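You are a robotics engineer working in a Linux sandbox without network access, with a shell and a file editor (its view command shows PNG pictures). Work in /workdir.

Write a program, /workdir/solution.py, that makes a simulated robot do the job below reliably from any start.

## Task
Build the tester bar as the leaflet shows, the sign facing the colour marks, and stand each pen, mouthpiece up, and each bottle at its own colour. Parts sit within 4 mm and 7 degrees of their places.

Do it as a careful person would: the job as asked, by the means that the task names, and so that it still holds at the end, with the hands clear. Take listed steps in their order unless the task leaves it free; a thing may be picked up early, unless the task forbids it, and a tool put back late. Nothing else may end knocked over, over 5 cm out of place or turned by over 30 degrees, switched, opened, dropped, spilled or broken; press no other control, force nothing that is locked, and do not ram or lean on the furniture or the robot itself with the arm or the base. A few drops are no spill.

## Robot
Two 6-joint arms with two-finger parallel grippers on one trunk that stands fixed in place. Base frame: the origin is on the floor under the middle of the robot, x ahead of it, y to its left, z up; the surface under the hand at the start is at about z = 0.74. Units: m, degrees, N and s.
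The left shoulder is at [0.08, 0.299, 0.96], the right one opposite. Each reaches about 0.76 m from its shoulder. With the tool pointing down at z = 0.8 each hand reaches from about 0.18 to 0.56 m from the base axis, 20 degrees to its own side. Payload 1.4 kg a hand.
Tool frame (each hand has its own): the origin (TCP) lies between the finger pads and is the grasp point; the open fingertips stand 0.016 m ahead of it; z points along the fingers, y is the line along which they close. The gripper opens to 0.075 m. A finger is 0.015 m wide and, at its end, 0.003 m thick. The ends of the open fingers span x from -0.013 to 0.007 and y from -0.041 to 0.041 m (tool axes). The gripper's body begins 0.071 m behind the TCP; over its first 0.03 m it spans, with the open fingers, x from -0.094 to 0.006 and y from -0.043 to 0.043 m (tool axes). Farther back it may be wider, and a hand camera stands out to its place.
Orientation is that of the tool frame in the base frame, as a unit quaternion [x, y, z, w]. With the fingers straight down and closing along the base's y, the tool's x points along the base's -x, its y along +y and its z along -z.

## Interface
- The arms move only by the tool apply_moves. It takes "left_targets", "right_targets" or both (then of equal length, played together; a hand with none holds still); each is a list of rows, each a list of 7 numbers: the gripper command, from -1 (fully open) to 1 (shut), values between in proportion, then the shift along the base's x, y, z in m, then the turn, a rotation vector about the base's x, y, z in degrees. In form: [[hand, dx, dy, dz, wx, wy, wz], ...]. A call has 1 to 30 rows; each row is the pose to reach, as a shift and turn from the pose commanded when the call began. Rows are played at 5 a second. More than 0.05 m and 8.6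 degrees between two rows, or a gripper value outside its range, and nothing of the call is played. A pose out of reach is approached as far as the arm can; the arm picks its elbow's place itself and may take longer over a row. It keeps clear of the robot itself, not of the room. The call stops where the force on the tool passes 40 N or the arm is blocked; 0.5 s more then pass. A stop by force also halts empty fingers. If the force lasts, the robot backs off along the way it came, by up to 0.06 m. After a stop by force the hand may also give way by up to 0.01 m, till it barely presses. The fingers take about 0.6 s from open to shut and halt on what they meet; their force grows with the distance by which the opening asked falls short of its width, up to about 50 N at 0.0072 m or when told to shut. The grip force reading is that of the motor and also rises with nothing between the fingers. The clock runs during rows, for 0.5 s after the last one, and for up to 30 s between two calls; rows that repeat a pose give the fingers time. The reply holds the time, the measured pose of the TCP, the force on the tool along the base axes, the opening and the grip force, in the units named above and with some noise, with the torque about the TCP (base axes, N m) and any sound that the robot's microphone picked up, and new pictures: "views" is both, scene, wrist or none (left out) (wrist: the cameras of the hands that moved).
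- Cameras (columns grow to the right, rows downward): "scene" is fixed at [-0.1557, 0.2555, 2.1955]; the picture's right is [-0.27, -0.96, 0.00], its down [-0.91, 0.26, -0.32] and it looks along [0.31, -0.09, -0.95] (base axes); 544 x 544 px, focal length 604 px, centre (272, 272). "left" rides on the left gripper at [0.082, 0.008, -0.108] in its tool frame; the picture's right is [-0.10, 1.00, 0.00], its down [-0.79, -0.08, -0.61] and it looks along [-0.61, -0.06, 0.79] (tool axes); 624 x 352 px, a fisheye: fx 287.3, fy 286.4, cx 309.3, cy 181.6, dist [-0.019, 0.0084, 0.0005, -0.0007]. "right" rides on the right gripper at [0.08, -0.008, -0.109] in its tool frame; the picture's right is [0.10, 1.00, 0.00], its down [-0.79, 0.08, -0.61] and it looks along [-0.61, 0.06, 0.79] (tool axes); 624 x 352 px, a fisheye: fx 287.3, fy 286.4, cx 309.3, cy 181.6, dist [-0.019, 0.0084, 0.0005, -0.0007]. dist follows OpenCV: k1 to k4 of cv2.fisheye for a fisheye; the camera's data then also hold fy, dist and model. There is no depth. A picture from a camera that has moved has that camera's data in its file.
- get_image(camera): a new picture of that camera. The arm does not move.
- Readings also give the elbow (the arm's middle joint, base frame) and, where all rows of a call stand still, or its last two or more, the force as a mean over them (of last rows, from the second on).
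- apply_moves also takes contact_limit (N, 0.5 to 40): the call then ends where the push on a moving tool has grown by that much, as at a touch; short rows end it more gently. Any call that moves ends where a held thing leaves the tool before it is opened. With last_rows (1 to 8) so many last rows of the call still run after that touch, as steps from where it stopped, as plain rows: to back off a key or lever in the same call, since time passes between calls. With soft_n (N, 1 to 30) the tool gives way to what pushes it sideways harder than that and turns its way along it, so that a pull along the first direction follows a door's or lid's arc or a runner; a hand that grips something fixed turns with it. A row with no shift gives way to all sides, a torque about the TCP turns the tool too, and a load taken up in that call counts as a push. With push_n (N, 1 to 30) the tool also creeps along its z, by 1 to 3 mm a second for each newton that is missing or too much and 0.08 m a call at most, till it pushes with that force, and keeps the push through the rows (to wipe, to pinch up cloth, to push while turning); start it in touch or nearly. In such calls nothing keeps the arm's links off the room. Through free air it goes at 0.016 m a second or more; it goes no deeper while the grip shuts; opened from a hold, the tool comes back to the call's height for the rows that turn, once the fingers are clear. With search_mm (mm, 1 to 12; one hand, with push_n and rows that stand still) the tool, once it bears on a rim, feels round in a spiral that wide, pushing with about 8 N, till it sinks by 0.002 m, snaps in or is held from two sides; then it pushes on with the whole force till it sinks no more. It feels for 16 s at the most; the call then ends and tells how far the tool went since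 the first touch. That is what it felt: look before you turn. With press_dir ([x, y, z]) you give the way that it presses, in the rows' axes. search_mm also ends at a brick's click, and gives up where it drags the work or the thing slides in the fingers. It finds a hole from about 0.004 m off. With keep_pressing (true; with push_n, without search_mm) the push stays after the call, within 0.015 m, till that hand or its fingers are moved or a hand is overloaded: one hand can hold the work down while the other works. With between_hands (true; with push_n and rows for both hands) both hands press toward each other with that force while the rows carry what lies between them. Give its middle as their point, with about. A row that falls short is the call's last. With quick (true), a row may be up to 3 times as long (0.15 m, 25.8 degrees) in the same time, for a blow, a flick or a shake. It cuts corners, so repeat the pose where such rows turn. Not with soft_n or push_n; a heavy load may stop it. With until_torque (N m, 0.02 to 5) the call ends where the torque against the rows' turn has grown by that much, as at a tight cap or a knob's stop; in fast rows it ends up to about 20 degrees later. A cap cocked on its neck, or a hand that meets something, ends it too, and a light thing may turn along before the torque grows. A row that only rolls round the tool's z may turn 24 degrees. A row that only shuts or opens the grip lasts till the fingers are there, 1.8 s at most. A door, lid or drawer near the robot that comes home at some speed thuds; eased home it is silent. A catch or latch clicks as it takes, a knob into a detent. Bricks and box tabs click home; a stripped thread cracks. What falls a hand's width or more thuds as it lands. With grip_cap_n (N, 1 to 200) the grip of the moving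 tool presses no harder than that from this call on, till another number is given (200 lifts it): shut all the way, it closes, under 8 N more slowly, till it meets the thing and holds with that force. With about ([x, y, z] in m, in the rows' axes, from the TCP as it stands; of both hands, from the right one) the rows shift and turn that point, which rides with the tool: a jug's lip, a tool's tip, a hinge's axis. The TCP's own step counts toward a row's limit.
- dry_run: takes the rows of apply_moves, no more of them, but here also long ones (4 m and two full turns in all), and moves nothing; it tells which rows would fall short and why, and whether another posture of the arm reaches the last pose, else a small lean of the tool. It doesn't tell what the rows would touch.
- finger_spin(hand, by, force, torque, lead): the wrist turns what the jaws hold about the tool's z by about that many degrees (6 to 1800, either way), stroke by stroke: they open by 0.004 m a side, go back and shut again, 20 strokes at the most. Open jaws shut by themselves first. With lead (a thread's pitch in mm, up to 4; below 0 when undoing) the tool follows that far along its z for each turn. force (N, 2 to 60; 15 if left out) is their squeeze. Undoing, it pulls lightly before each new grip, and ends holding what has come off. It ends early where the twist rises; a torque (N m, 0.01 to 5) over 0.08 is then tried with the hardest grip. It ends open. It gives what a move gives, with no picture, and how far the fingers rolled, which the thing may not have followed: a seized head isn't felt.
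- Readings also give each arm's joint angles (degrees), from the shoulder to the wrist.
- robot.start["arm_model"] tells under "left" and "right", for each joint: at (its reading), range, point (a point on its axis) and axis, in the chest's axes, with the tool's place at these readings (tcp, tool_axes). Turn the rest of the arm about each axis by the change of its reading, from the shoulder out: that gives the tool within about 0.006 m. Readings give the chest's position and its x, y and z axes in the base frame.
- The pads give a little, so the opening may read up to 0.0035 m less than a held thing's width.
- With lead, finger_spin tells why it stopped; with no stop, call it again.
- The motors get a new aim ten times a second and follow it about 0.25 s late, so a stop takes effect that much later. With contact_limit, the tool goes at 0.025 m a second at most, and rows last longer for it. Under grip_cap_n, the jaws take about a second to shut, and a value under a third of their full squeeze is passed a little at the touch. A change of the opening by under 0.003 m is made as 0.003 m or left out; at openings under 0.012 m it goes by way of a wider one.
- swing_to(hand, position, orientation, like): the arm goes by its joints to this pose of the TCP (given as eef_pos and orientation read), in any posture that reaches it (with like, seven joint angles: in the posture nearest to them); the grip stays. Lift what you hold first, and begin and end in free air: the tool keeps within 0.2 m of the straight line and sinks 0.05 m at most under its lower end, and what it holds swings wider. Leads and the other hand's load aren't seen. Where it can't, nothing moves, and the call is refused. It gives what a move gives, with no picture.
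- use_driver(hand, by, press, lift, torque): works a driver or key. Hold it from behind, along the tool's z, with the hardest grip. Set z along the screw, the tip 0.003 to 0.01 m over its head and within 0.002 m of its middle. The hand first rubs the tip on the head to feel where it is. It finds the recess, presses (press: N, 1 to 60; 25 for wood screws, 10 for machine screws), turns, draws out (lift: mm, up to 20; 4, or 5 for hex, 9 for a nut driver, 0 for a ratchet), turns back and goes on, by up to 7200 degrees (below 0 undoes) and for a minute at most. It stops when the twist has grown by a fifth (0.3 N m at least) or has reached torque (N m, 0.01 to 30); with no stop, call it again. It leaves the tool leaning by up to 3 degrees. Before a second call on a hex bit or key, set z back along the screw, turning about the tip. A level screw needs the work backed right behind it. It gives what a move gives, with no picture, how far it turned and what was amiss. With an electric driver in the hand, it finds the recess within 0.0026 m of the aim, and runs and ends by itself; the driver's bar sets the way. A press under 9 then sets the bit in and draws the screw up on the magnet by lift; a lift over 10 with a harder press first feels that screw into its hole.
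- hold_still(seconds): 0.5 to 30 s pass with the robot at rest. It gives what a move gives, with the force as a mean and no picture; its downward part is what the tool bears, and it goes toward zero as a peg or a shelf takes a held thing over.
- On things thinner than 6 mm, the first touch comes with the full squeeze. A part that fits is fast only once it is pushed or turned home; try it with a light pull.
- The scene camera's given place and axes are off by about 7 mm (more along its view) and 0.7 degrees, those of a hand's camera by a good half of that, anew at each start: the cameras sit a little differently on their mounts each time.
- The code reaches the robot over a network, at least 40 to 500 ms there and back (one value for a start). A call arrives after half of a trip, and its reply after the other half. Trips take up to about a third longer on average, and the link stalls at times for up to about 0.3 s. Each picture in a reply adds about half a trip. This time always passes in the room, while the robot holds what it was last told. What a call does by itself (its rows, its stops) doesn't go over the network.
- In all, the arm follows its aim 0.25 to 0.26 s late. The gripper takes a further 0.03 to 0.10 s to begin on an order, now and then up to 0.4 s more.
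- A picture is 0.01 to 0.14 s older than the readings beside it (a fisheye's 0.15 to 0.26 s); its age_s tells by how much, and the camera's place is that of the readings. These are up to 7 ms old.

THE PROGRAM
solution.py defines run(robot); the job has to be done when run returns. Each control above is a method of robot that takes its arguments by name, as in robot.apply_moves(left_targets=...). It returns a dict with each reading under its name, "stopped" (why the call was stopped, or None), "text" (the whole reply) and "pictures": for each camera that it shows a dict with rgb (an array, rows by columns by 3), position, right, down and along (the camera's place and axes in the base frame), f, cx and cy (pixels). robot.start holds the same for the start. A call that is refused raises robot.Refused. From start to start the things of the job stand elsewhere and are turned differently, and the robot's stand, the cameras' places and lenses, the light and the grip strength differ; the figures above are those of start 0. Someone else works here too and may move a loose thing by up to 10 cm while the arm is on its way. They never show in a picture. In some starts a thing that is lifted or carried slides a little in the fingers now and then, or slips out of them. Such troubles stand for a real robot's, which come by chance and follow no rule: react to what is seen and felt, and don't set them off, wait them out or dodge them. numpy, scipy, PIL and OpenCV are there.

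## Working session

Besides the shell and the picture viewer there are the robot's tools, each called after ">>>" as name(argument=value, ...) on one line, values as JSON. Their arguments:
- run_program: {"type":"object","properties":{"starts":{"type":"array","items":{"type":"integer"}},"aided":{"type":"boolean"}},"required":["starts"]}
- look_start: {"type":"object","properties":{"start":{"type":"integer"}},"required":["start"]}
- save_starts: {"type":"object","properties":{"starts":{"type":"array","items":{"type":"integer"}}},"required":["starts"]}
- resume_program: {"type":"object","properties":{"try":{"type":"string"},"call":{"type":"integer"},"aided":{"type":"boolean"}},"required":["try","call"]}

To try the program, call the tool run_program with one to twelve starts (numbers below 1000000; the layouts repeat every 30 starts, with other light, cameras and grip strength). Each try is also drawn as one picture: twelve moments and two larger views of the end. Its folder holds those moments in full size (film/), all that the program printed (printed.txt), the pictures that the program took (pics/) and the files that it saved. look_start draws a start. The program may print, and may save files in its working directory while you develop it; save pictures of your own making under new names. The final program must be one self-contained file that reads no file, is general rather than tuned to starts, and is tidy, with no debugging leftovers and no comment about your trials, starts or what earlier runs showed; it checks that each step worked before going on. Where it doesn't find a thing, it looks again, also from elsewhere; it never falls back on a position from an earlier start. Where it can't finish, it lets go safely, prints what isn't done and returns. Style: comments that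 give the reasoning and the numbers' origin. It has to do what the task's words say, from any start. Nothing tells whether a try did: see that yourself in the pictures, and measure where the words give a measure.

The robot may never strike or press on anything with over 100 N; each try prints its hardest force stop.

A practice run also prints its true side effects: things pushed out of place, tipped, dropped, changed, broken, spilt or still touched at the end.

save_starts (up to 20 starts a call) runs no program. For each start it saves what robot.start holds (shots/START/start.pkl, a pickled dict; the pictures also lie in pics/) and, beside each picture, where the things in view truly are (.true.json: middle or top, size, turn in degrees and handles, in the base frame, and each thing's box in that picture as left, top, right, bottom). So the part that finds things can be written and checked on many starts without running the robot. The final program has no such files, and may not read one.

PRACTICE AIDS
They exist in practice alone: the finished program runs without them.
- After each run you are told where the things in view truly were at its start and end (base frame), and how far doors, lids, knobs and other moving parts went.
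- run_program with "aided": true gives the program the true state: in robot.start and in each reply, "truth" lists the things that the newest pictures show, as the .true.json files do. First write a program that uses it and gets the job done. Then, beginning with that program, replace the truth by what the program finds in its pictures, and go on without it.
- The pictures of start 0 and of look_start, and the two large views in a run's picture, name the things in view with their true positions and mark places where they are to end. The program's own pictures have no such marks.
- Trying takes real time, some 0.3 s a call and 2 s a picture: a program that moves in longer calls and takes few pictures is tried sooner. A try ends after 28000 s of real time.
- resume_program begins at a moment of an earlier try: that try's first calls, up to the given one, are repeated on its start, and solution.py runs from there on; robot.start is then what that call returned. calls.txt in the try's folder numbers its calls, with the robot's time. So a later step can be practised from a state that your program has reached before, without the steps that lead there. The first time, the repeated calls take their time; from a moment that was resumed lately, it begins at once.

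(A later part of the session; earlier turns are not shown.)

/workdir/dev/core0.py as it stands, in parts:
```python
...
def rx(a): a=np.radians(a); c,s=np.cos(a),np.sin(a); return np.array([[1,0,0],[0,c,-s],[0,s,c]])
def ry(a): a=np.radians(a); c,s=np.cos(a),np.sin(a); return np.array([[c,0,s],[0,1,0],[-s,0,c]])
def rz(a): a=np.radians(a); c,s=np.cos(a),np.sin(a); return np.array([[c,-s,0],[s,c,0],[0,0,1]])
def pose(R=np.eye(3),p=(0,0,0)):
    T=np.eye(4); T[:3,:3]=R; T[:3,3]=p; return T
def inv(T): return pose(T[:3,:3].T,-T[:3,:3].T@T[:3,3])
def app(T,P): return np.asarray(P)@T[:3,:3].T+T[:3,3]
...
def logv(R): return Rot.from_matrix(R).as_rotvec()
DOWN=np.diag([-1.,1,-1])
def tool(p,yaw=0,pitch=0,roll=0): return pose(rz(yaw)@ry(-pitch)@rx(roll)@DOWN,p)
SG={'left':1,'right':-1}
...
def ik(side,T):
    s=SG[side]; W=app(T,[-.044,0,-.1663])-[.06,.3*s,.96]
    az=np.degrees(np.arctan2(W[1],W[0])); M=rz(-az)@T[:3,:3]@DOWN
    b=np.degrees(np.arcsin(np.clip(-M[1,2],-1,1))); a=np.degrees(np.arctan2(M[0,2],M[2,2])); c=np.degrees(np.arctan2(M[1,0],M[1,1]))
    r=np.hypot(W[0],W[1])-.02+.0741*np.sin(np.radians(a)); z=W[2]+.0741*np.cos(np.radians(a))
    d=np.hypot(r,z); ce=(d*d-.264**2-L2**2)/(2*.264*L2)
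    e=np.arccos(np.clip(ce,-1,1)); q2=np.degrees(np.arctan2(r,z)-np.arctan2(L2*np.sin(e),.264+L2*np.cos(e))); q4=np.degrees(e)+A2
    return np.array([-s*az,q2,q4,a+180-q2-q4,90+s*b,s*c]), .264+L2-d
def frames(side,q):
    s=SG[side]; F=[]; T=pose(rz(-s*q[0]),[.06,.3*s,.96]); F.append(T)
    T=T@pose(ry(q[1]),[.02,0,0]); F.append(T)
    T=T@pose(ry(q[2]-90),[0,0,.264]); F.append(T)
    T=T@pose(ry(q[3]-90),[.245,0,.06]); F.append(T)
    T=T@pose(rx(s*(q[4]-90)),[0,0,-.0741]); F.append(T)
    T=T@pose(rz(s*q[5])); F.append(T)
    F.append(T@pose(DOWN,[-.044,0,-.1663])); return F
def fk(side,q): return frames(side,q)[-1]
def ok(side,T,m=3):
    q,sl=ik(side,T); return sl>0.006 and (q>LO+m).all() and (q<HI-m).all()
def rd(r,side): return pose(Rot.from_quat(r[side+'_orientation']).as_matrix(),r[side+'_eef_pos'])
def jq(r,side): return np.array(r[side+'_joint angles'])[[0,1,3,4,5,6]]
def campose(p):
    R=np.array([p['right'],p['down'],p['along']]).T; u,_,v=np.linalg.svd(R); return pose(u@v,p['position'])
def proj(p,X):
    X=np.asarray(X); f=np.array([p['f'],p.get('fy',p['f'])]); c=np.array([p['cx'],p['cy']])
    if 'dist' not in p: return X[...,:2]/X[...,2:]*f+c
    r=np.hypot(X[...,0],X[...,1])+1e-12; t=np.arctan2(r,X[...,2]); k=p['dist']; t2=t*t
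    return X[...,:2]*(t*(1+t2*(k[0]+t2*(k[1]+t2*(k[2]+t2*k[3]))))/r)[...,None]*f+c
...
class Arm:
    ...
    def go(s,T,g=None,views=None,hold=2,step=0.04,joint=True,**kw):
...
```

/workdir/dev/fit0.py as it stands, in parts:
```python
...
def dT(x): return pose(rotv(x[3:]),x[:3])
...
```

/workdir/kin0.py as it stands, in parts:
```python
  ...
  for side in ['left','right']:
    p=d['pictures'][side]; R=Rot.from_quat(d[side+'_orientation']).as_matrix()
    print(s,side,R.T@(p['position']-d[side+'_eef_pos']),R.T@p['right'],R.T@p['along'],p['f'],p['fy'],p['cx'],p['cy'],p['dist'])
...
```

```bash
cd /workdir; cat > /tmp/t.py <<'E'
import sys; sys.path.insert(0,'/workdir/dev')
from fit0 import *
from scipy.optimize import least_squares
np.set_printoptions(precision=2,suppress=True,linewidth=170)
D=[d for d in pickle.load(open('cal1.pkl','rb')) if d['B'][1,3]<0.02]
def axes(side,F):
    s=SG[side]; return [-s*F[0][:3,2],F[1][:3,1],F[2][:3,1],F[3][:3,1],s*F[4][:3,0],s*F[5][:3,2]]
def grav(side,q):
    F=frames(side,q); A=axes(side,F)
    C=[(1,1.47,[0,0,.13]),(2,.98,[.12,0,.05]),(3,.47,[.03,0,-.055]),(4,.4,[0,0,0]),(5,.7,[-.01,0,-.07])]
    return np.array([sum(m*9.81*np.cross(app(F[k],c)-F[i][:3,3],[0,0,-1])@A[i] for k,m,c in C if k>=i) for i in range(6)])
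for d in D: d['g']=grav(d['side'],d['q']); d['q']=ik(d['side'],d['Tr'])[0]*0+d['q']
print(np.array([d['g'] for d in D[::6]]))
def model(x,d,mode):
    o=x[:18] if d['side']=='left' else x[18:36]; s=d['side']
    dq=o[:6]+(o[12:18]*d['g'] if mode else 0)
    Tt=fk(s,d['q']+dq)@inv(fk(s,d['q']))@d['Tr']
    C=Tt@inv(d['Tr'])@d['Cr']@dT(np.r_[o[6:9]/1000,np.radians(o[9:12])])
    B=d['B']@pose(rz(x[38]),[x[36]/1000,x[37]/1000,x[39]/1000])
    return C,B@inv(d['T'])
def err(x,d,mode):
    C,Ct=model(x,d,mode); Tt=inv(d['Cr'])@d['Tr']; C=C@Tt; Ct=Ct@Tt
    return np.r_[(Ct-C)[:3,3]*1000,np.degrees(logv(Ct[:3,:3]@C[:3,:3].T))]
for mode in [0,1]:
    sig=np.r_[[2]*6,[4]*3,[.5]*3,[.5]*6]; sig=np.r_[sig,sig,.3,.3,.3,.3]
    f=lambda x:np.r_[np.concatenate([err(x,d,mode)/[.5,.5,.5,.15,.15,.15] for d in D]),x/sig]
    x=least_squares(f,np.zeros(40)).x
    for o in (x[:18],x[18:36]): print('off',o[:6],'cam',o[6:12],'comp',o[12:])
    print(x[36:])
    E=np.array([err(x,d,mode) for d in D]); l=np.array([d['side']=='left' for d in D])
    print('rms',E[l].std(0),E[~l].std(0))
for d,e in list(zip(D,E))[::2]: print(d['side'][0],d['q'],e,d['q']-ik(d['side'],d['cmd'])[0])
E
time python3 /tmp/t.py
```

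```text
[[ 0.   12.89  5.16  0.05  0.08 -0.01]
 [ 0.   10.78  5.15  0.29 -0.17  0.01]
 [ 0.    8.37  5.4   0.47  0.1  -0.02]
 [ 0.    8.37  5.54  0.49  0.01  0.  ]
 [ 0.    9.13  5.32  0.7  -0.09 -0.01]
 [ 0.   11.37  5.63  0.73 -0.09  0.  ]
 [ 0.    8.37  5.55  0.49 -0.17 -0.  ]
 [ 0.   10.83  5.83  0.75  0.03  0.01]
 [ 0.   11.64  5.23  0.18  0.2  -0.01]]
off [ 0.96 -0.92  1.53 -1.27  1.72 -0.9 ] cam [-1.78  2.18  9.49  0.15  0.31  0.32] comp [ 0.  0. -0. -0. -0. -0.]
off [ 0.94  0.66 -0.54  0.75  3.02 -2.96] cam [-1.32  2.6  -1.58  0.12  0.35 -0.04] comp [-0. -0.  0.  0.  0.  0.]
[-2.48  0.87  0.34 -0.43]
rms [1.15 3.12 0.85 0.42 0.73 0.19] [1.12 1.2  0.9  0.19 0.15 0.16]
off [ 0.91 -1.77  1.07 -1.27  1.7  -0.93] cam [-1.67  1.9  10.05  0.15  0.35  0.32] comp [-0.    0.07  0.1   0.28 -0.92  0.14]
off [ 1.01  1.13 -2.04  0.77  3.07 -2.95] cam [-1.28  2.39 -1.52  0.11  0.36 -0.  ] comp [-0.   -0.03  0.22  0.34 -0.55 -0.01]
[-2.01  1.31  0.38 -0.16]
rms [1.14 3.08 0.77 0.43 0.71 0.19] [1.1  1.17 0.78 0.21 0.16 0.16]
l [28.9 65.8 36.4 78.6 79.5 -5.6] [ -0.7  -13.83   1.62  -1.71   3.18  -0.19] [-0.49 -1.64  2.48 -1.44  0.44 -0.49]
l [ 33.7  33.1  76.3  58.2  99.  -20.7] [-0.22  1.31  0.36 -0.22  0.03  0.2 ] [-0.3  -0.68  0.47 -0.18 -0.58  0.36]
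l [ 34.7  20.9 120.6   4.4  81.1  -3.6] [ 2.78  1.79 -1.09  0.47 -0.32  0.1 ] [-0.22 -0.63 -0.34  0.14 -0.23 -0.19]
l [ 36.4  41.6  82.9  47.9 116.5  49.5] [-1.98 -1.35 -0.06  0.08  0.21 -0.23] [-0.04 -1.16  1.49 -0.72 -0.75 -0.63]
l [39.7 27.3 83.9 60.6 91.9  1.3] [ 0.05  0.72 -0.47  0.03 -0.09  0.2 ] [-0.11  0.86 -0.44  0.45 -0.5   0.5 ]
l [48.9 34.2 74.5 59.9 92.3  2.9] [ 1.3   1.71 -0.94  0.22 -0.31  0.08] [-0.36 -0.07 -0.44  0.57  0.36 -0.54]
l [ 36.3  20.5 101.3  42.9  79.1  11.2] [ 2.2   1.55 -0.1   0.27 -0.42  0.3 ] [-0.61 -0.65  0.51 -0.33  0.39  0.24]
l [ 52.1  45.   57.2  81.1 103.7  -3.3] [ 0.65  0.22 -0.83 -0.24  0.    0.33] [-0.16 -0.45  0.02  0.22 -0.55  0.71]
l [28.8 28.4 89.8 53.5 94.4 63.7] [-0.89 -1.03  0.61  0.04  0.15 -0.17] [ 0.13  0.92 -0.45  0.22 -0.45 -0.16]
l [45.4 19.5 96.  48.6 87.8 -8.8] [ 1.42  0.61 -0.82  0.38 -0.33  0.11] [-0.18  0.5  -0.07  0.37  0.47 -0.09]
l [ 21.3   7.4 120.9  20.8  80.9  -2.4] [ 0.02  0.66  0.55  0.2  -0.14 -0.05] [ 0.25  0.4  -0.62  0.7   0.76  0.63]
l [ 48.5  20.5 114.5  21.5 108.1   8.1] [ 0.83 -0.26 -0.76  0.51  0.01 -0.06] [-0.37 -0.3  -1.11  1.05 -0.55 -0.41]
r [ 49.2  26.7 104.8  24.8 108.7  54.6] [-1.49  1.02 -0.9  -0.04 -0.12  0.3 ] [-0.05  0.8  -0.16  0.26 -0.88 -0.54]
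r [ 37.8  22.8  77.3  63.5  86.3 -58.1] [-1.1   1.7  -0.7   0.24  0.16  0.23] [-0.14  0.61  0.87 -0.32 -0.57 -0.54]
r [ 49.4  37.2  90.1  21.  101.9  26.6] [ 1.73 -1.35  0.11 -0.07 -0.05  0.03] [-0.28 -0.84  0.35 -0.16 -0.66 -0.48]
r [ 45.   42.6  80.3  31.3 105.2  20.1] [ 1.25 -0.03  1.43  0.17  0.22  0.1 ] [-0.   -0.63 -0.39  0.37 -0.6   0.59]
r [ 42.9  16.9  91.9  59.9  74.8 -46.2] [ 1.13 -1.63  0.33  0.04 -0.01 -0.27] [-0.11 -0.32  0.44 -0.44  0.1   0.39]
r [34.5 41.8 52.1 71.3 90.2 -9.6] [-0.51  1.66  0.28  0.31  0.19  0.09] [ 0.11 -0.43  0.92 -0.72  0.42  0.56]
r [ 58.6  19.4  94.9  51.2 119.2  68.3] [ 0.14  0.07 -1.98 -0.12 -0.2  -0.13] [-0.29  0.86 -0.1  -0.51 -0.61 -0.34]
r [35.6 12.5 91.6 60.2 86.6 19.5] [-2.02  1.9   0.25  0.1  -0.32 -0.  ] [-0.16  0.9  -0.6  -0.48  0.23  0.28]
r [45.4 41.5 69.4 55.8 94.5 42.5] [ 1.36  0.29  0.49 -0.16 -0.06 -0.22] [-0.25 -0.97  0.77 -0.87 -0.48 -0.47]
r [ 36.5  36.1  77.   40.7  82.2 -28.9] [-0.14  0.76 -0.27  0.01  0.17  0.2 ] [ 0.45  1.41 -0.93  0.65  0.55  0.98]
r [ 37.3   7.7 113.7  37.7  67.8 -19.9] [-0.66 -0.28 -0.29  0.16 -0.19  0.09] [ 0.1   1.21 -0.68 -0.31  0.3   0.49]
r [ 49.3  39.9  74.4  53.3  80.  -19.6] [-0.13 -0.13  0.12 -0.57  0.11  0.17] [ 0.3   1.17 -0.69  0.56  0.58 -0.63]
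r [ 27.3  49.2  46.6  81.6  58.2 -68.8] [-0.05  1.43  0.23 -0.16  0.16  0.03] [ 0.35 -0.61  0.22 -0.35  0.63  0.85]
real	0m14.228s
user	0m15.782s
sys	0m0.123s
```

```bash
cd /workdir; cat > dev/truth.py <<'E'
import json
def layout(s):
    th={}
    for c in ['scene','left','right']:
        for t in json.load(open(f'/workdir/shots/{s%30}/pics/000_{c}.true.json'))['things']:
            th[(t['name'],tuple(t['centre']))]=t
    return list(th.values())
E
cat > /tmp/t.py <<'E'
import sys; sys.path.insert(0,'/workdir/dev')
from core0 import *
from truth import *
for s in range(30):
    th=layout(s); S=[t for t in th if t['name']=='sign'][0]
    B=pose(rz(S['yaw']),S['centre']); res=[]
    for side in ['left']:
      for xs in [[0],[-.04,.04],[-.08,.08],[-.11,.11]]:
        best=None
        for al in range(0,40,2):
            c=[(abs(ph),ph,x,fl) for x in xs for ph in range(-80,81,10) for fl in(0,180) if all(ok(side,pose(p=[0,0,dz])@B@pose(p=[x,0,.03])@pose(rx(al)@ry(ph)@rz(fl)@DOWN),2) for dz in(0,.025))]
            if c: best=(al,)+min(c)[1:]; break
        res.append(best)
    pp=[]
    for t in th:
        if 'pen' in t['name'] and 'tester' in t['name']:
            o=[]
            for side in SG:
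                az=np.degrees(np.arctan2(t['centre'][1]-.3*SG[side],t['centre'][0]-.06))
                o.append(next((p for p in range(0,90,5) if all(ok(side,tool([*t['centre'][:2],z],az,p),2) for z in(.85,.89))),99))
            pp.append((t['centre'][1],o[::-1]))
    print(s,S['centre'][:2],S['yaw'],res,[o for y,o in sorted(pp)[-2:]],[ (t['name'],t['centre'][:2],t['yaw']) for t in th if 'leaflet' in t['name']])
E
time python3 /tmp/t.py
```

```text
0 [0.515, 0.489] -82.0 [(0, 0, 0, 0), (0, 0, -0.04, 0), (0, 0, -0.08, 0), (0, 0, -0.11, 0)] [[20, 25], [25, 20]] []
1 [0.603, 0.213] -93.0 [(8, 0, 0, 180), (8, 0, -0.04, 180), (6, -50, 0.08, 0), (4, -70, 0.11, 0)] [[30, 65], [35, 60]] []
2 [0.66, 0.551] -96.0 [(2, 80, 0, 180), (0, 80, 0.04, 180), (2, 80, 0.08, 180), (6, 80, 0.11, 180)] [[50, 55], [60, 50]] []
3 [0.524, 0.4] -90.0 [(0, 0, 0, 0), (0, 0, -0.04, 0), (0, 0, -0.08, 0), (0, 0, -0.11, 0)] [[10, 55], [15, 50]] []
4 [0.547, 0.33] -94.0 [(0, 0, 0, 0), (0, 0, -0.04, 0), (0, 0, -0.08, 0), (0, 0, -0.11, 0)] [[15, 55], [15, 45]] []
5 [0.619, 0.513] -95.0 [(0, 60, 0, 0), (0, 60, 0.04, 0), (0, 70, -0.08, 180), (0, 80, -0.11, 180)] [[45, 40], [45, 30]] []
6 [0.517, 0.524] -91.0 [(0, 0, 0, 0), (0, 0, 0.04, 0), (0, 0, 0.08, 0), (0, 0, 0.11, 0)] [[20, 20], [30, 15]] []
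7 [0.529, 0.448] -98.0 [(0, 0, 0, 0), (0, 0, -0.04, 0), (0, 0, 0.08, 0), (0, 0, 0.11, 0)] [[5, 35], [10, 25]] []
8 [0.568, 0.4] -67.0 [(0, 0, 0, 180), (0, 0, -0.04, 180), (0, 0, -0.08, 0), (0, 0, -0.11, 0)] [[25, 50], [30, 50]] []
9 [0.577, 0.43] -100.0 [(0, 10, 0, 0), (0, 0, 0.04, 0), (0, 0, 0.08, 0), (0, 0, 0.11, 0)] [[15, 55], [20, 50]] []
10 [0.531, 0.544] -90.0 [(0, 0, 0, 0), (0, 0, 0.04, 0), (0, 0, 0.08, 0), (0, 0, 0.11, 0)] [[25, 30], [25, 20]] []
11 [0.494, 0.399] -82.0 [(0, 0, 0, 0), (0, 0, -0.04, 0), (0, 0, -0.08, 0), (0, 0, -0.11, 0)] [[10, 35], [15, 30]] []
12 [0.64, 0.234] -91.0 [(16, 0, 0, 180), (16, 0, -0.04, 180), (16, 0, -0.08, 0), (16, 0, -0.11, 0)] [[30, 75], [30, 65]] []
13 [0.613, 0.519] -89.0 [(0, 80, 0, 180), (0, 80, -0.04, 180), (0, 80, -0.08, 180), (0, 80, -0.11, 180)] [[30, 20], [30, 10]] []
14 [0.565, 0.481] -86.0 [(0, 20, 0, 0), (0, 10, 0.04, 0), (0, 10, 0.08, 0), (0, 30, -0.11, 0)] [[20, 30], [20, 20]] []
15 [0.568, 0.484] -76.0 [(6, 0, 0, 0), (6, 0, -0.04, 0), (4, 30, -0.08, 0), (2, 60, -0.11, 180)] [[30, 45], [35, 40]] []
16 [0.526, 0.536] -87.0 [(0, 0, 0, 0), (0, 0, 0.04, 0), (0, 0, 0.08, 0), (0, 0, 0.11, 0)] [[25, 30], [30, 20]] []
17 [0.588, 0.468] -81.0 [(8, 10, 0, 0), (8, 0, 0.04, 0), (6, 50, -0.08, 180), (0, 80, -0.11, 180)] [[25, 55], [30, 50]] []
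18 [0.576, 0.343] -75.0 [(0, 0, 0, 180), (0, 0, -0.04, 180), (0, 0, -0.08, 0), (0, 0, -0.11, 0)] [[0, 30], [0, 20]] []
19 [0.443, 0.468] -92.0 [(0, 0, 0, 0), (0, 0, -0.04, 0), (0, 0, -0.08, 180), (0, 0, -0.11, 180)] [[15, 25], [15, 15]] []
20 [0.581, 0.463] -92.0 [(0, 20, 0, 0), (0, 20, 0.04, 0), (0, 10, 0.08, 0), (0, 10, 0.11, 0)] [[30, 50], [35, 45]] []
21 [0.64, 0.539] -94.0 [(0, 80, 0, 180), (0, 80, -0.04, 180), (2, 80, -0.08, 180), (10, 50, 0.11, 180)] [[50, 55], [55, 55]] []
22 [0.582, 0.401] -92.0 [(0, 20, 0, 0), (0, 20, -0.04, 0), (0, 30, -0.08, 0), (0, 30, -0.11, 0)] [[20, 55], [20, 45]] []
23 [0.55, 0.394] -76.0 [(0, 0, 0, 0), (0, 0, -0.04, 0), (0, 0, -0.08, 0), (0, 0, -0.11, 0)] [[25, 35], [25, 30]] []
24 [0.577, 0.501] -88.0 [(0, 30, 0, 0), (0, 30, 0.04, 0), (0, 40, -0.08, 0), (0, 50, -0.11, 0)] [[35, 35], [40, 30]] []
25 [0.561, 0.371] -75.0 [(0, 0, 0, 0), (0, 0, -0.04, 0), (0, 0, -0.08, 0), (0, 0, -0.11, 0)] [[30, 45], [35, 35]] []
26 [0.563, 0.364] -85.0 [(0, 0, 0, 0), (0, 0, -0.04, 0), (0, 0, -0.08, 0), (0, 0, -0.11, 0)] [[25, 45], [25, 40]] []
27 [0.654, 0.466] -74.0 [(24, -10, 0, 0), (24, 0, -0.04, 0), (24, -20, 0.08, 0), (24, -30, 0.11, 0)] [[30, 45], [35, 40]] []
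28 [0.487, 0.375] -89.0 [(0, 0, 0, 0), (0, 0, -0.04, 0), (0, 0, -0.08, 0), (0, 0, -0.11, 0)] [[10, 60], [15, 55]] []
29 [0.513, 0.357] -98.0 [(0, 0, 0, 0), (0, 0, -0.04, 0), (0, 0, -0.08, 0), (0, 0, -0.11, 0)] [[15, 55], [20, 50]] []
real	0m2.195s
user	0m2.206s
sys	0m0.098s
```

```bash
cd /workdir; cat > solution.py <<'E'
import sys; sys.path.insert(0,'/workdir/dev')
from core0 import *
def run(robot):
    sys.stdout=open('out.txt','w')
    log=[]; rng=np.random.default_rng(1)
    L=Arm(robot,'left',log); R=Arm(robot,'right',log)
    # finger views
    L.go(tool([.33,.40,1.0],0,15))
    for g in [-1,-.5,0,.5,1,-1]: L.go(L.T,g=g,hold=4,views='wrist')
    # panel views
    for p,yaw,pi in [([.45,.40,.86],80,15),([.45,.42,.85],80,30),([.46,.30,.86],-100,15),([.46,.29,.85],-100,25),([.47,.33,.86],-45,15),([.47,.37,.86],40,15),([.46,.37,.86],-9,0)]:
        L.go(tool([p[0],p[1],.92],yaw,pi)); L.go(tool(p,yaw,pi),views='wrist'); L.go(tool([p[0],p[1],.92],yaw,pi))
    # shelf views
    for p,yaw,pi in [([.37,.32,.85],0,0),([.35,.32,.83],80,0),([.35,.28,.80],-90,0)]:
        L.go(tool([p[0],p[1],.92],yaw,pi)); L.go(tool(p,yaw,pi),views='wrist'); L.go(tool([p[0],p[1],.92],yaw,pi))
    # sign views
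    for p,yaw,pi in [([.58,.28,.88],0,25),([.57,.14,.88],0,25),([.56,.21,.87],0,20)]:
        L.go(tool(p,yaw,pi),views='wrist')
    # gripper views
    L.go(tool([.36,.25,.98],0,20)); L.go(tool([.33,.12,1.0],-70,60))
    R.go(tool([.33,-.3,1.0],0,15))
    for p,yaw,pi,g in [([.36,-.1,.92],0,0,-1),([.36,-.08,.92],45,0,-1),([.36,-.08,.92],110,0,-1),([.36,-.08,.92],110,0,1),([.36,-.10,.92],-65,0,-1),([.36,-.1,.92],20,0,1),([.42,-.1,.95],20,45,-1),([.36,-.03,.96],80,50,-1),([.36,-.2,.90],20,0,-1),([.34,-.2,.90],110,0,-1)]:
        R.go(tool(p,yaw,pi),g=g,hold=4); r=robot.get_image(camera='left'); r['side']='left'; log.append(r)
    R.go(tool([.33,-.4,1.0],0,15),g=-1)
    L.go(tool([.36,.25,.98],0,20))
    T0=tool([.42,.15,.88],0,20); L.go(T0); q0=ik('left',T0)[0]
    for d in [0,.2,.4,.6,.9,1.2,1.5,2,2.3,2.3,2.1,1.8,1.5,1.2,.9,.6,.3,0,1,-1,.5]:
        L.go(fk('left',q0+d),hold=1)
    for k in range(3): r=robot.hold_still(seconds=1); r['side']='left'; r['cmd']=L.T; log.append(r)
    pickle.dump(log,open('log.pkl','wb'))
E
cat > /tmp/t.py <<'E'
import sys; sys.path.insert(0,'/workdir/dev')
from core0 import *
for p,yaw,pi in [([.45,.40,.86],80,15),([.45,.42,.85],80,30),([.46,.30,.86],-100,15),([.46,.29,.85],-100,25),([.47,.33,.86],-45,15),([.33,.12,1.0],-70,60)]: print(ok('left',tool(p,yaw,pi)),ok('left',tool([*p[:2],.92],yaw,pi)))
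E
python3 /tmp/t.py
```

```text
True True
True True
True True
True True
True True
True True
```

>>> run_program(starts=[1], aided=true)

```text
start 1: the program ran to its end; ended at 175 s after 93 calls; force stops 0; side effects: none; picture: runs/006_start1/film.png
truly, at the start (base frame, m): tester bar base middle [0.424, 0.047, 0.751], turned 43.0 degrees; side panel middle [0.462, 0.378, 0.79], turned -99.0 degrees; side panel middle [0.453, 0.319, 0.79], turned -99.0 degrees; pen shelf middle [0.349, 0.32, 0.757], turned -90.0 degrees; sign middle [0.603, 0.213, 0.79], turned -93.0 degrees; brown tester pen middle [0.608, -0.236, 0.81], turned 84.0 degrees; tobacco tester bottle middle [0.393, -0.21, 0.771], turned 88.0 degrees; green tester pen middle [0.623, -0.102, 0.81], turned 84.0 degrees; menthol tester bottle middle [0.273, -0.176, 0.771], turned -102.0 degrees; yellow tester pen middle [0.603, -0.281, 0.81], turned 84.0 degrees; vanilla tester bottle middle [0.409, -0.126, 0.771], turned 70.0 degrees; red tester pen middle [0.618, -0.147, 0.81], turned 84.0 degrees; cherry tester bottle middle [0.435, -0.239, 0.771], turned -2.0 degrees; blue tester pen middle [0.613, -0.191, 0.81], turned 84.0 degrees; blueberry tester bottle middle [0.5, -0.262, 0.771], turned -4.0 degrees; shelf rest middle [0.349, 0.32, 0.747], turned -90.0 degrees
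truly, at the end (base frame, m): tester bar base middle [0.424, 0.047, 0.751], turned 43.0 degrees; side panel middle [0.462, 0.378, 0.79], turned -99.0 degrees; side panel middle [0.453, 0.319, 0.79], turned -99.0 degrees; pen shelf middle [0.349, 0.32, 0.757], turned -90.0 degrees; sign middle [0.603, 0.213, 0.79], turned -93.0 degrees; brown tester pen middle [0.608, -0.236, 0.81], turned 84.0 degrees; tobacco tester bottle middle [0.393, -0.21, 0.771], turned 88.0 degrees; green tester pen middle [0.623, -0.102, 0.81], turned 84.0 degrees; menthol tester bottle middle [0.273, -0.176, 0.771], turned -102.0 degrees; yellow tester pen middle [0.603, -0.281, 0.81], turned 84.0 degrees; vanilla tester bottle middle [0.409, -0.126, 0.771], turned 70.0 degrees; red tester pen middle [0.618, -0.147, 0.81], turned 84.0 degrees; cherry tester bottle middle [0.435, -0.239, 0.771], turned -2.0 degrees; blue tester pen middle [0.613, -0.191, 0.81], turned 84.0 degrees; blueberry tester bottle middle [0.5, -0.262, 0.771], turned -4.0 degrees; shelf rest middle [0.349, 0.32, 0.747], turned -90.0 degrees
```

```bash
cd /workdir; cat > /tmp/t.py <<'E'
import sys; sys.path.insert(0,'/workdir/dev')
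from core0 import *
np.set_printoptions(precision=2,suppress=True,linewidth=170)
L=pickle.load(open('runs/006_start1/log.pkl','rb'))
q0=ik('left',L[-25]['cmd'])[0]; prev=None
for r in L[-25:]:
    q=ik('left',rd(r,'left'))[0]; qc=ik('left',r['cmd'])[0]; print((qc-q0)[:1],jq(r,'left')-q0,r['left_wrist_force'])
idx=[i for i,r in enumerate(L) if r['pictures']]; print(idx)
def crop(i,box,sc):
    im=L[i]['pictures']['left']['rgb'][::-1,::-1,::-1]; x,y,w,h=box
    im=(255*(im[y:y+h,x:x+w]/255.)**.6).astype('u1')
    im=cv2.resize(im,None,fx=sc,fy=sc,interpolation=cv2.INTER_CUBIC); cv2.putText(im,str(i),(3,15),0,.6,(0,255,255),2); return im
ims=[crop(i,(200,130,230,220),2.2) for i in idx[6:12]]
cv2.imwrite('v/a.png',np.vstack([np.hstack(ims[:3]),np.hstack(ims[3:])]))
ims=[crop(i,(100,60,424,290),.9) for i in idx[-10:]]+[crop(i,(100,0,424,290),.9) for i in [idx[2],idx[4]]]
cv2.imwrite('v/b.png',np.vstack([np.hstack(ims[k:k+4]) for k in(0,4,8)]))
E
python3 /tmp/t.py
```

```text
[0.] [-0.53 -1.32  1.31  0.36 -0.65 -0.75] [-3.9, 2.3, -1.1]
[0.] [-0.53 -1.32  1.31  0.36 -0.65 -0.75] [-4.8, 2.2, -0.8]
[0.2] [-0.23 -0.82  1.11  0.36 -0.35 -0.35] [-3.9, 2.5, -0.3]
[0.4] [-0.03 -0.82  1.11  0.36 -0.25 -0.05] [-1.8, 1.2, 0.6]
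[0.6] [ 0.27 -0.42  1.11  0.56  0.25  0.35] [-0.9, 0.8, 0.3]
[0.9] [0.47 0.18 1.11 0.76 0.45 0.35] [-0.4, 1.7, 0.3]
[1.2] [0.97 0.58 1.11 0.86 0.85 1.05] [-2.3, 0.5, 0.4]
[1.5] [1.37 1.08 1.11 1.66 0.95 1.25] [1.0, 0.0, 1.7]
[2.] [1.97 1.48 1.51 1.86 1.75 1.85] [-1.5, 1.2, 1.3]
[2.3] [2.17 1.78 1.61 2.56 1.95 2.35] [-0.1, 1.1, 1.3]
[2.3] [2.17 1.78 1.61 2.56 1.95 2.35] [-0.3, 0.3, 1.1]
[2.1] [2.07 1.78 1.61 2.46 1.85 2.25] [0.0, 0.5, 0.7]
[1.8] [1.87 1.78 1.61 2.36 1.85 2.25] [-1.4, 0.2, -0.2]
[1.5] [1.77 1.78 1.51 2.16 1.85 1.85] [-1.9, 0.2, -1.6]
[1.2] [1.47 1.78 1.31 1.76 1.65 1.65] [4.2, -2.8, -0.8]
[0.9] [1.27 1.78 1.01 1.36 1.65 1.45] [-2.6, 0.0, -2.2]
[0.6] [0.97 1.78 0.91 1.06 1.15 1.05] [0.1, -0.6, -2.1]
[0.3] [0.47 1.38 0.51 0.66 0.65 1.05] [-0.5, -0.8, -2.7]
[0.] [0.37 0.88 0.31 0.36 0.45 0.65] [-1.9, 0.9, -2.9]
[1.] [0.67 0.88 0.41 0.76 0.75 0.95] [1.2, 0.5, 0.4]
[-1.] [-0.63 -0.12 -0.29 -0.34 -0.55 -0.35] [0.8, -1.3, -3.0]
[0.5] [ 0.27 -0.12 -0.09  0.26  0.05  0.15] [1.0, 0.8, 2.1]
[0.5] [ 0.27 -0.12 -0.09  0.26  0.05  0.15] [-0.1, -0.1, 1.6]
[0.5] [ 0.27 -0.12  0.01  0.26  0.05  0.15] [0.6, 0.2, 1.5]
[0.5] [ 0.37 -0.12  0.01  0.26  0.05  0.15] [0.8, 0.8, 1.4]
[1, 2, 3, 4, 5, 6, 8, 11, 14, 17, 20, 23, 26, 29, 32, 35, 37, 38, 39, 44, 46, 48, 50, 52, 54, 56, 58, 60, 62]
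```

View /workdir/v/a.png

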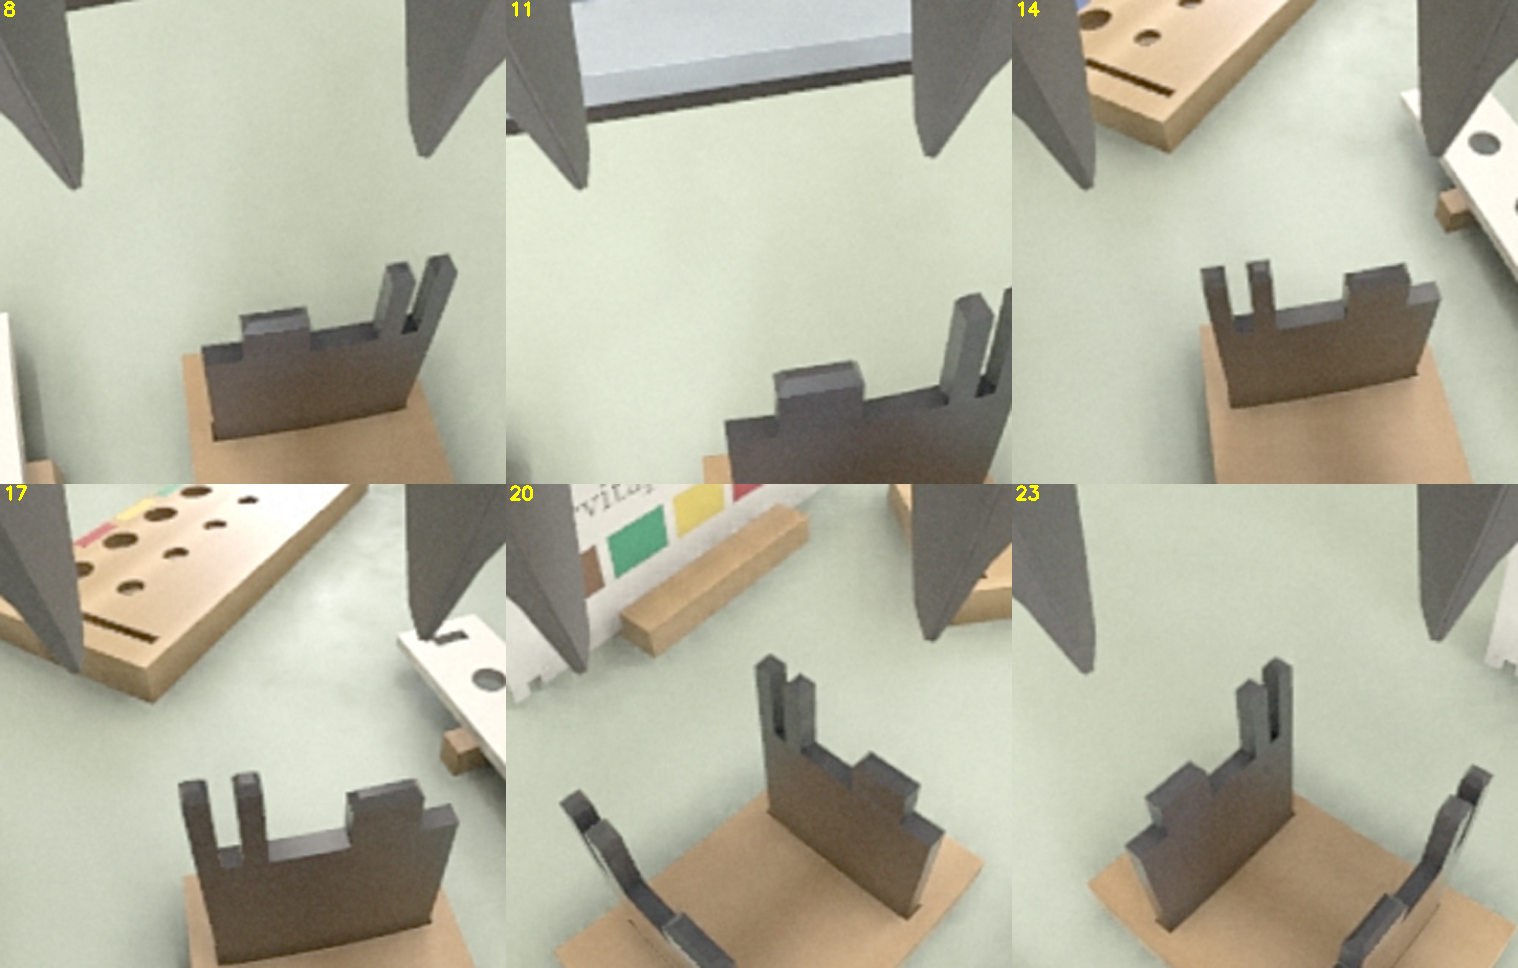

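View /workdir/v/b.png

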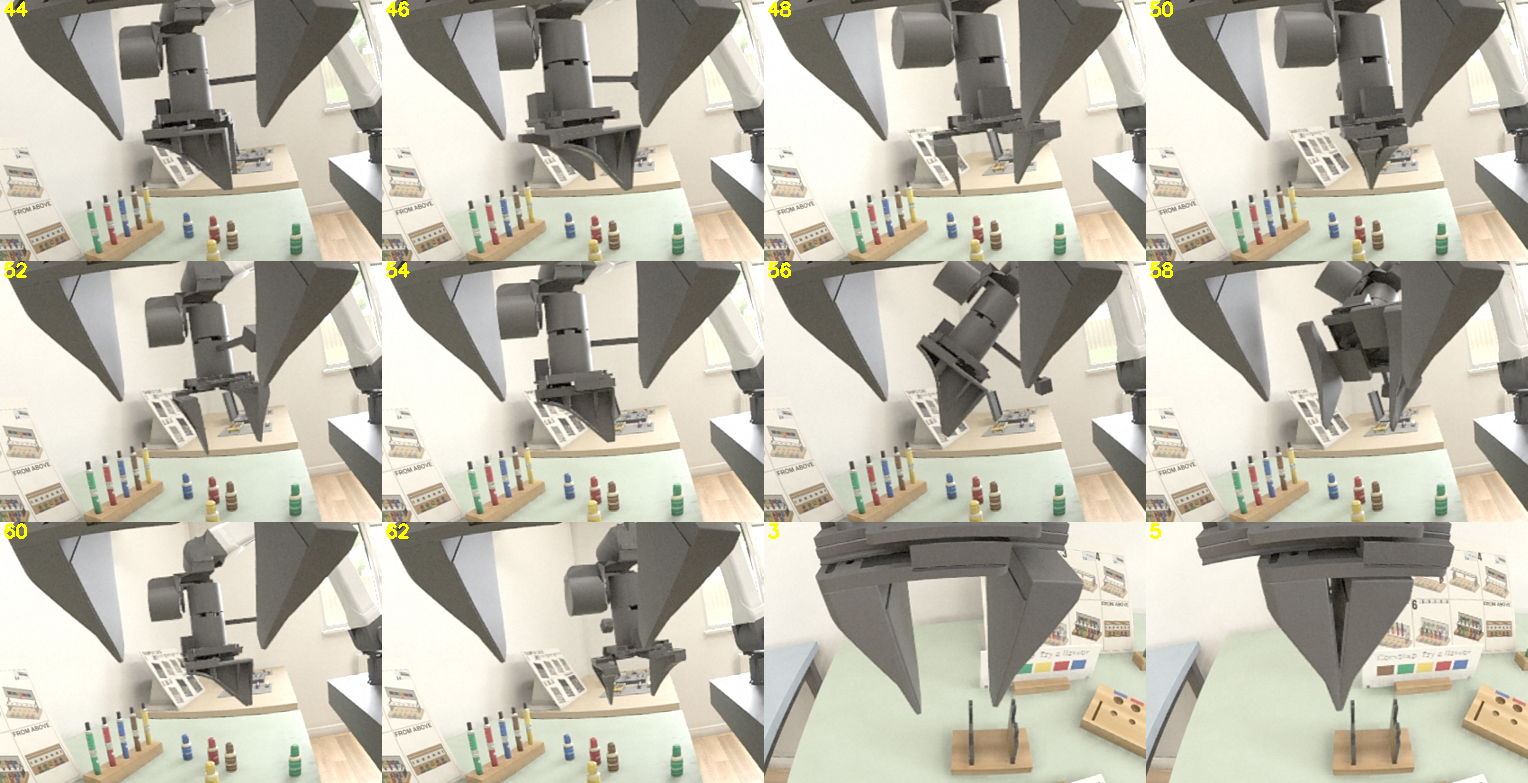

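```bash
cd /workdir; cat > dev/calib1.py <<'E'
from fit0 import *
from scipy.optimize import least_squares
import os
def truepose(o,s,r):
    q=jq(r,s); return fk(s,q+o[:6])@inv(fk(s,q))@rd(r,s)
def truecam(o,s,r):
    return truepose(o,s,r)@inv(rd(r,s))@campose(r['pictures'][s])@dT(np.r_[o[6:9]/1000,np.radians(o[9:12])])
if not os.path.exists('/workdir/cal1x.pkl'):
    D=[d for d in pickle.load(open('/workdir/cal1.pkl','rb')) if d['B'][1,3]<0.02 and d['q'][1]<60]
    def err(x,d):
        o=x[:12] if d['side']=='left' else x[12:24]; s=d['side']
        C=fk(s,d['q']+o[:6])@inv(fk(s,d['q']))@d['Cr']@dT(np.r_[o[6:9]/1000,np.radians(o[9:12])])
        Ct=d['B']@pose(rz(x[26]),[x[24]/1000,x[25]/1000,x[27]/1000])@inv(d['T']); Tt=inv(d['Cr'])@d['Tr']; C=C@Tt; Ct=Ct@Tt
        return np.r_[(Ct-C)[:3,3]*1000,np.degrees(logv(Ct[:3,:3]@C[:3,:3].T))]
    sig=np.r_[[2]*6,[4]*3,[.5]*3]; sig=np.r_[sig,sig,.3,.3,.3,.3]
    x=least_squares(lambda x:np.r_[np.concatenate([err(x,d)/[1,1,1,.2,.2,.2] for d in D]),x/sig],np.zeros(28)).x
    print(x.round(2),np.array([err(x,d) for d in D]).std(0)); pickle.dump(x,open('/workdir/cal1x.pkl','wb'))
X=pickle.load(open('/workdir/cal1x.pkl','rb')); O={'left':X[:12],'right':X[12:24]}
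def drawing(p,T,o,ex,ey,xr,yr,sc,grid=10,gamma=.7):
    """picture p rectified onto a plane of frame T (object to camera); ranges in mm"""
    a,b=np.meshgrid(np.arange(xr[0],xr[1],1/sc),np.arange(yr[1],yr[0],-1/sc))
    P=(np.array(o)+a[...,None]*ex+b[...,None]*ey)/1000
    u=proj(p,app(T,P)).astype('f4'); im=cv2.remap(p['rgb'],u[...,0],u[...,1],cv2.INTER_CUBIC)[...,::-1]
    im=(255*(im/255.)**gamma).astype('u1').copy(); ov=im.copy()
    for x in range(-200,201,grid):
        if xr[0]<=x<xr[1]: c=int(round((x-xr[0])*sc)); cv2.line(ov,(c,0),(c,9999),(0,0,255) if x else (255,0,0),1); (x%(2*grid)==0) and cv2.putText(im,str(x),(c+1,12),0,.4,(200,0,0),1)
        if yr[0]<=x<yr[1]: c=int(round((yr[1]-x)*sc)); cv2.line(ov,(0,c),(9999,c),(0,0,255) if x else (255,0,0),1); (x%(2*grid)==0) and cv2.putText(im,str(x),(0,c-1),0,.4,(200,0,0),1)
    return cv2.addWeighted(im,.7,ov,.3,0)
E
cat > /tmp/t.py <<'E'
import sys; sys.path.insert(0,'/workdir/dev')
from calib1 import *
L=pickle.load(open('runs/006_start1/log.pkl','rb'))
ims=[]
for i,ex,o in [(54,[1,0,0],[0,0,0]),(56,[1,0,0],[0,38,0]),(48,[0,1,0],[-5,0,0]),(50,[0,1,0],[-5,0,0])]:
    r=L[i]; T=inv(truecam(O['left'],'left',r))@truepose(O['right'],'right',r); print(inv(T)[:3,3])
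    ims.append(drawing(r['pictures']['left'],T,o,np.array(ex),np.array([0,0,-1]),(-130,110) if ex[0] else (-80,80),(-30,230),2.1))
cv2.imwrite('v/a.png',np.hstack(ims))
E
python3 /tmp/t.py
```

```text
[ 0.64 -0.33  0.78 -1.18  1.7  -1.29 -1.92  1.66  7.62  0.12  0.32  0.43
  0.83  1.   -1.1   1.    3.06 -2.97 -1.32  2.83 -1.44  0.09  0.31  0.01
 -0.84 -0.12  0.17 -0.08] [1.15702164 1.14289516 0.93655913 0.19287037 0.13792523 0.18651727]Traceback (most recent call last):
  File "/tmp/t.py", line 6, in <module>
    r=L[i]; T=inv(truecam(O['left'],'left',r))@truepose(O['right'],'right',r); print(inv(T)[:3,3])
                  ~~~~~~~^^^^^^^^^^^^^^^^^^^^
  File "/workdir/dev/calib1.py", line 7, in truecam
    return truepose(o,s,r)@inv(rd(r,s))@campose(r['pictures'][s])@dT(np.r_[o[6:9]/1000,np.radians(o[9:12])])
           ~~~~~~~~^^^^^^^
  File "/workdir/dev/calib1.py", line 5, in truepose
    q=jq(r,s); return fk(s,q+o[:6])@inv(fk(s,q))@rd(r,s)
  File "/workdir/dev/core0.py", line 37, in jq
    def jq(r,side): return np.array(r[side+'_joint angles'])[[0,1,3,4,5,6]]
                                    ~^^^^^^^^^^^^^^^^^^^^^^
KeyError: 'left_joint angles'
```

View /workdir/v/a.png

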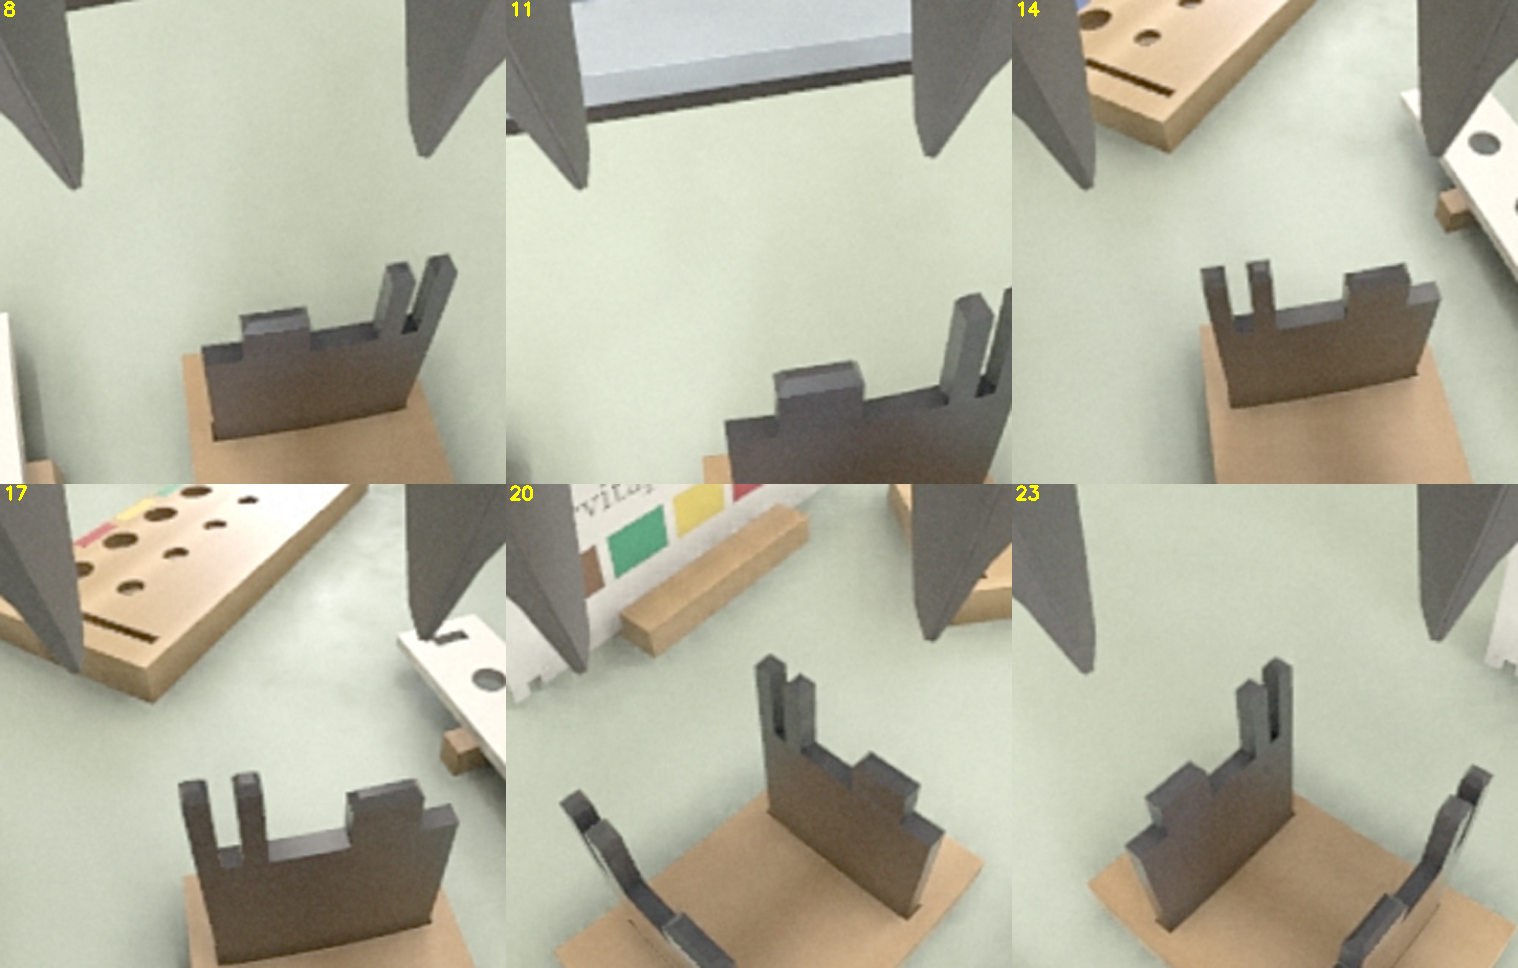

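```bash
cd /workdir; cat > /tmp/t.py <<'E'
import sys; sys.path.insert(0,'/workdir/dev')
from calib1 import *
L=pickle.load(open('runs/006_start1/log.pkl','rb'))
print(L[54].keys(),L[54]['text'])
ims=[]
for i,ex,o in [(54,[1,0,0],[0,0,0]),(56,[1,0,0],[0,38,0]),(48,[0,1,0],[-5,0,0]),(50,[0,1,0],[-5,0,0])]:
    r={**L[i-1],**L[i]}; T=inv(truecam(O['left'],'left',r))@truepose(O['right'],'right',r); print(inv(T)[:3,3])
    ims.append(drawing(r['pictures']['left'],T,o,np.array(ex),np.array([0,0,-1]),(-130,110) if ex[0] else (-80,80),(-30,230),2.1))
cv2.imwrite('v/a.png',np.hstack(ims))
E
python3 /tmp/t.py
```

```text
dict_keys(['stopped', 'text', 'taken', 'truth', 'pictures', 'side']) taken
[-0.07331885  0.34609947 -0.08368114]
[-0.04681627  0.36452175 -0.04408026]
[-0.32340947 -0.06230588 -0.08828037]
[-0.32349713 -0.06195944 -0.08724954]
```

View /workdir/v/a.png

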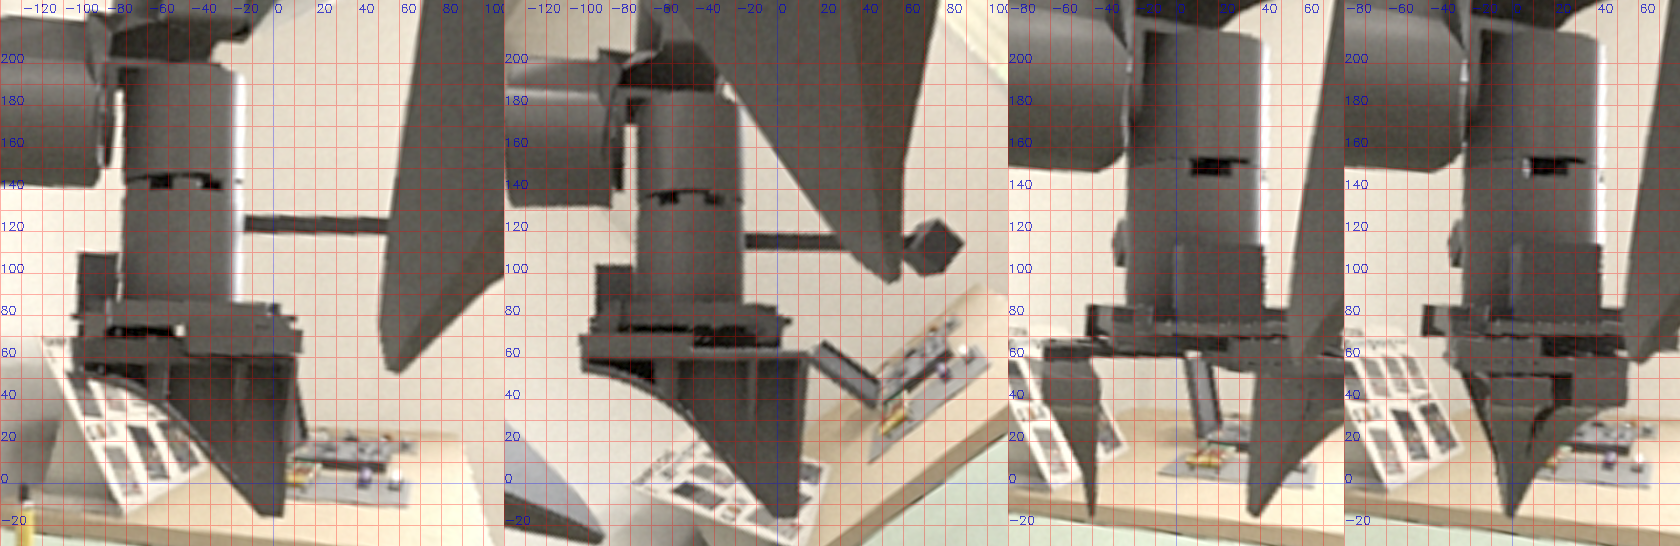

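```bash
cd /workdir; cat > /tmp/t.py <<'E'
import sys; sys.path.insert(0,'/workdir/dev')
from calib1 import *
L=pickle.load(open('runs/006_start1/log.pkl','rb'))
X,Y,Z=np.eye(3)
def D(i,c,yaw,o,ex,ey,xr,yr,sc,L=L,s='left',**k):
    r=L[i]; T=inv(truecam(O[s],s,r))@pose(rz(yaw),c); return drawing(r['pictures'][s],T,o,ex,ey,xr,yr,sc,**k)
a=[D(11,[.462,.378,.746],-99,[3,0,0],Y,Z,(-40,40),(0,100),4.5,gamma=.5),D(17,[.453,.319,.746],-99,[-3,0,0],Y,Z,(-40,40),(0,100),4.5,gamma=.5),D(14,[.453,.319,.746],-99,[-3,0,0],Y,Z,(-40,40),(0,100),4.5,gamma=.5)]
L4=pickle.load(open('runs/004_start1/log.pkl','rb'))
a.append(D(17,[.613,-.191,.746],0,[0,0,0],Y,Z,(-20,20),(0,136),450/136,L4,'right')[:450])
a.append(D(16,[.5,-.262,.74],0,[0,0,0],Y,Z,(-25,25),(-15,75),5,L4,'right')[:450]*0)
a=np.hstack(a[:4])
b=D(26,[.349,.32,.76],-90,[0,0,0],X,Y,(-135,135),(-35,35),4.5,gamma=1.5)
c=D(39,[.603,.213,.746],-93,[0,-2,0],X,Z,(-135,135),(-10,100),4.5,gamma=1.5)
w=max(a.shape[1],b.shape[1]); cv2.imwrite('v/a.png',np.vstack([np.pad(i,((0,0),(0,w-i.shape[1]),(0,0))) for i in(a,b,c)]))
E
python3 /tmp/t.py
```

```text
(no output)
```

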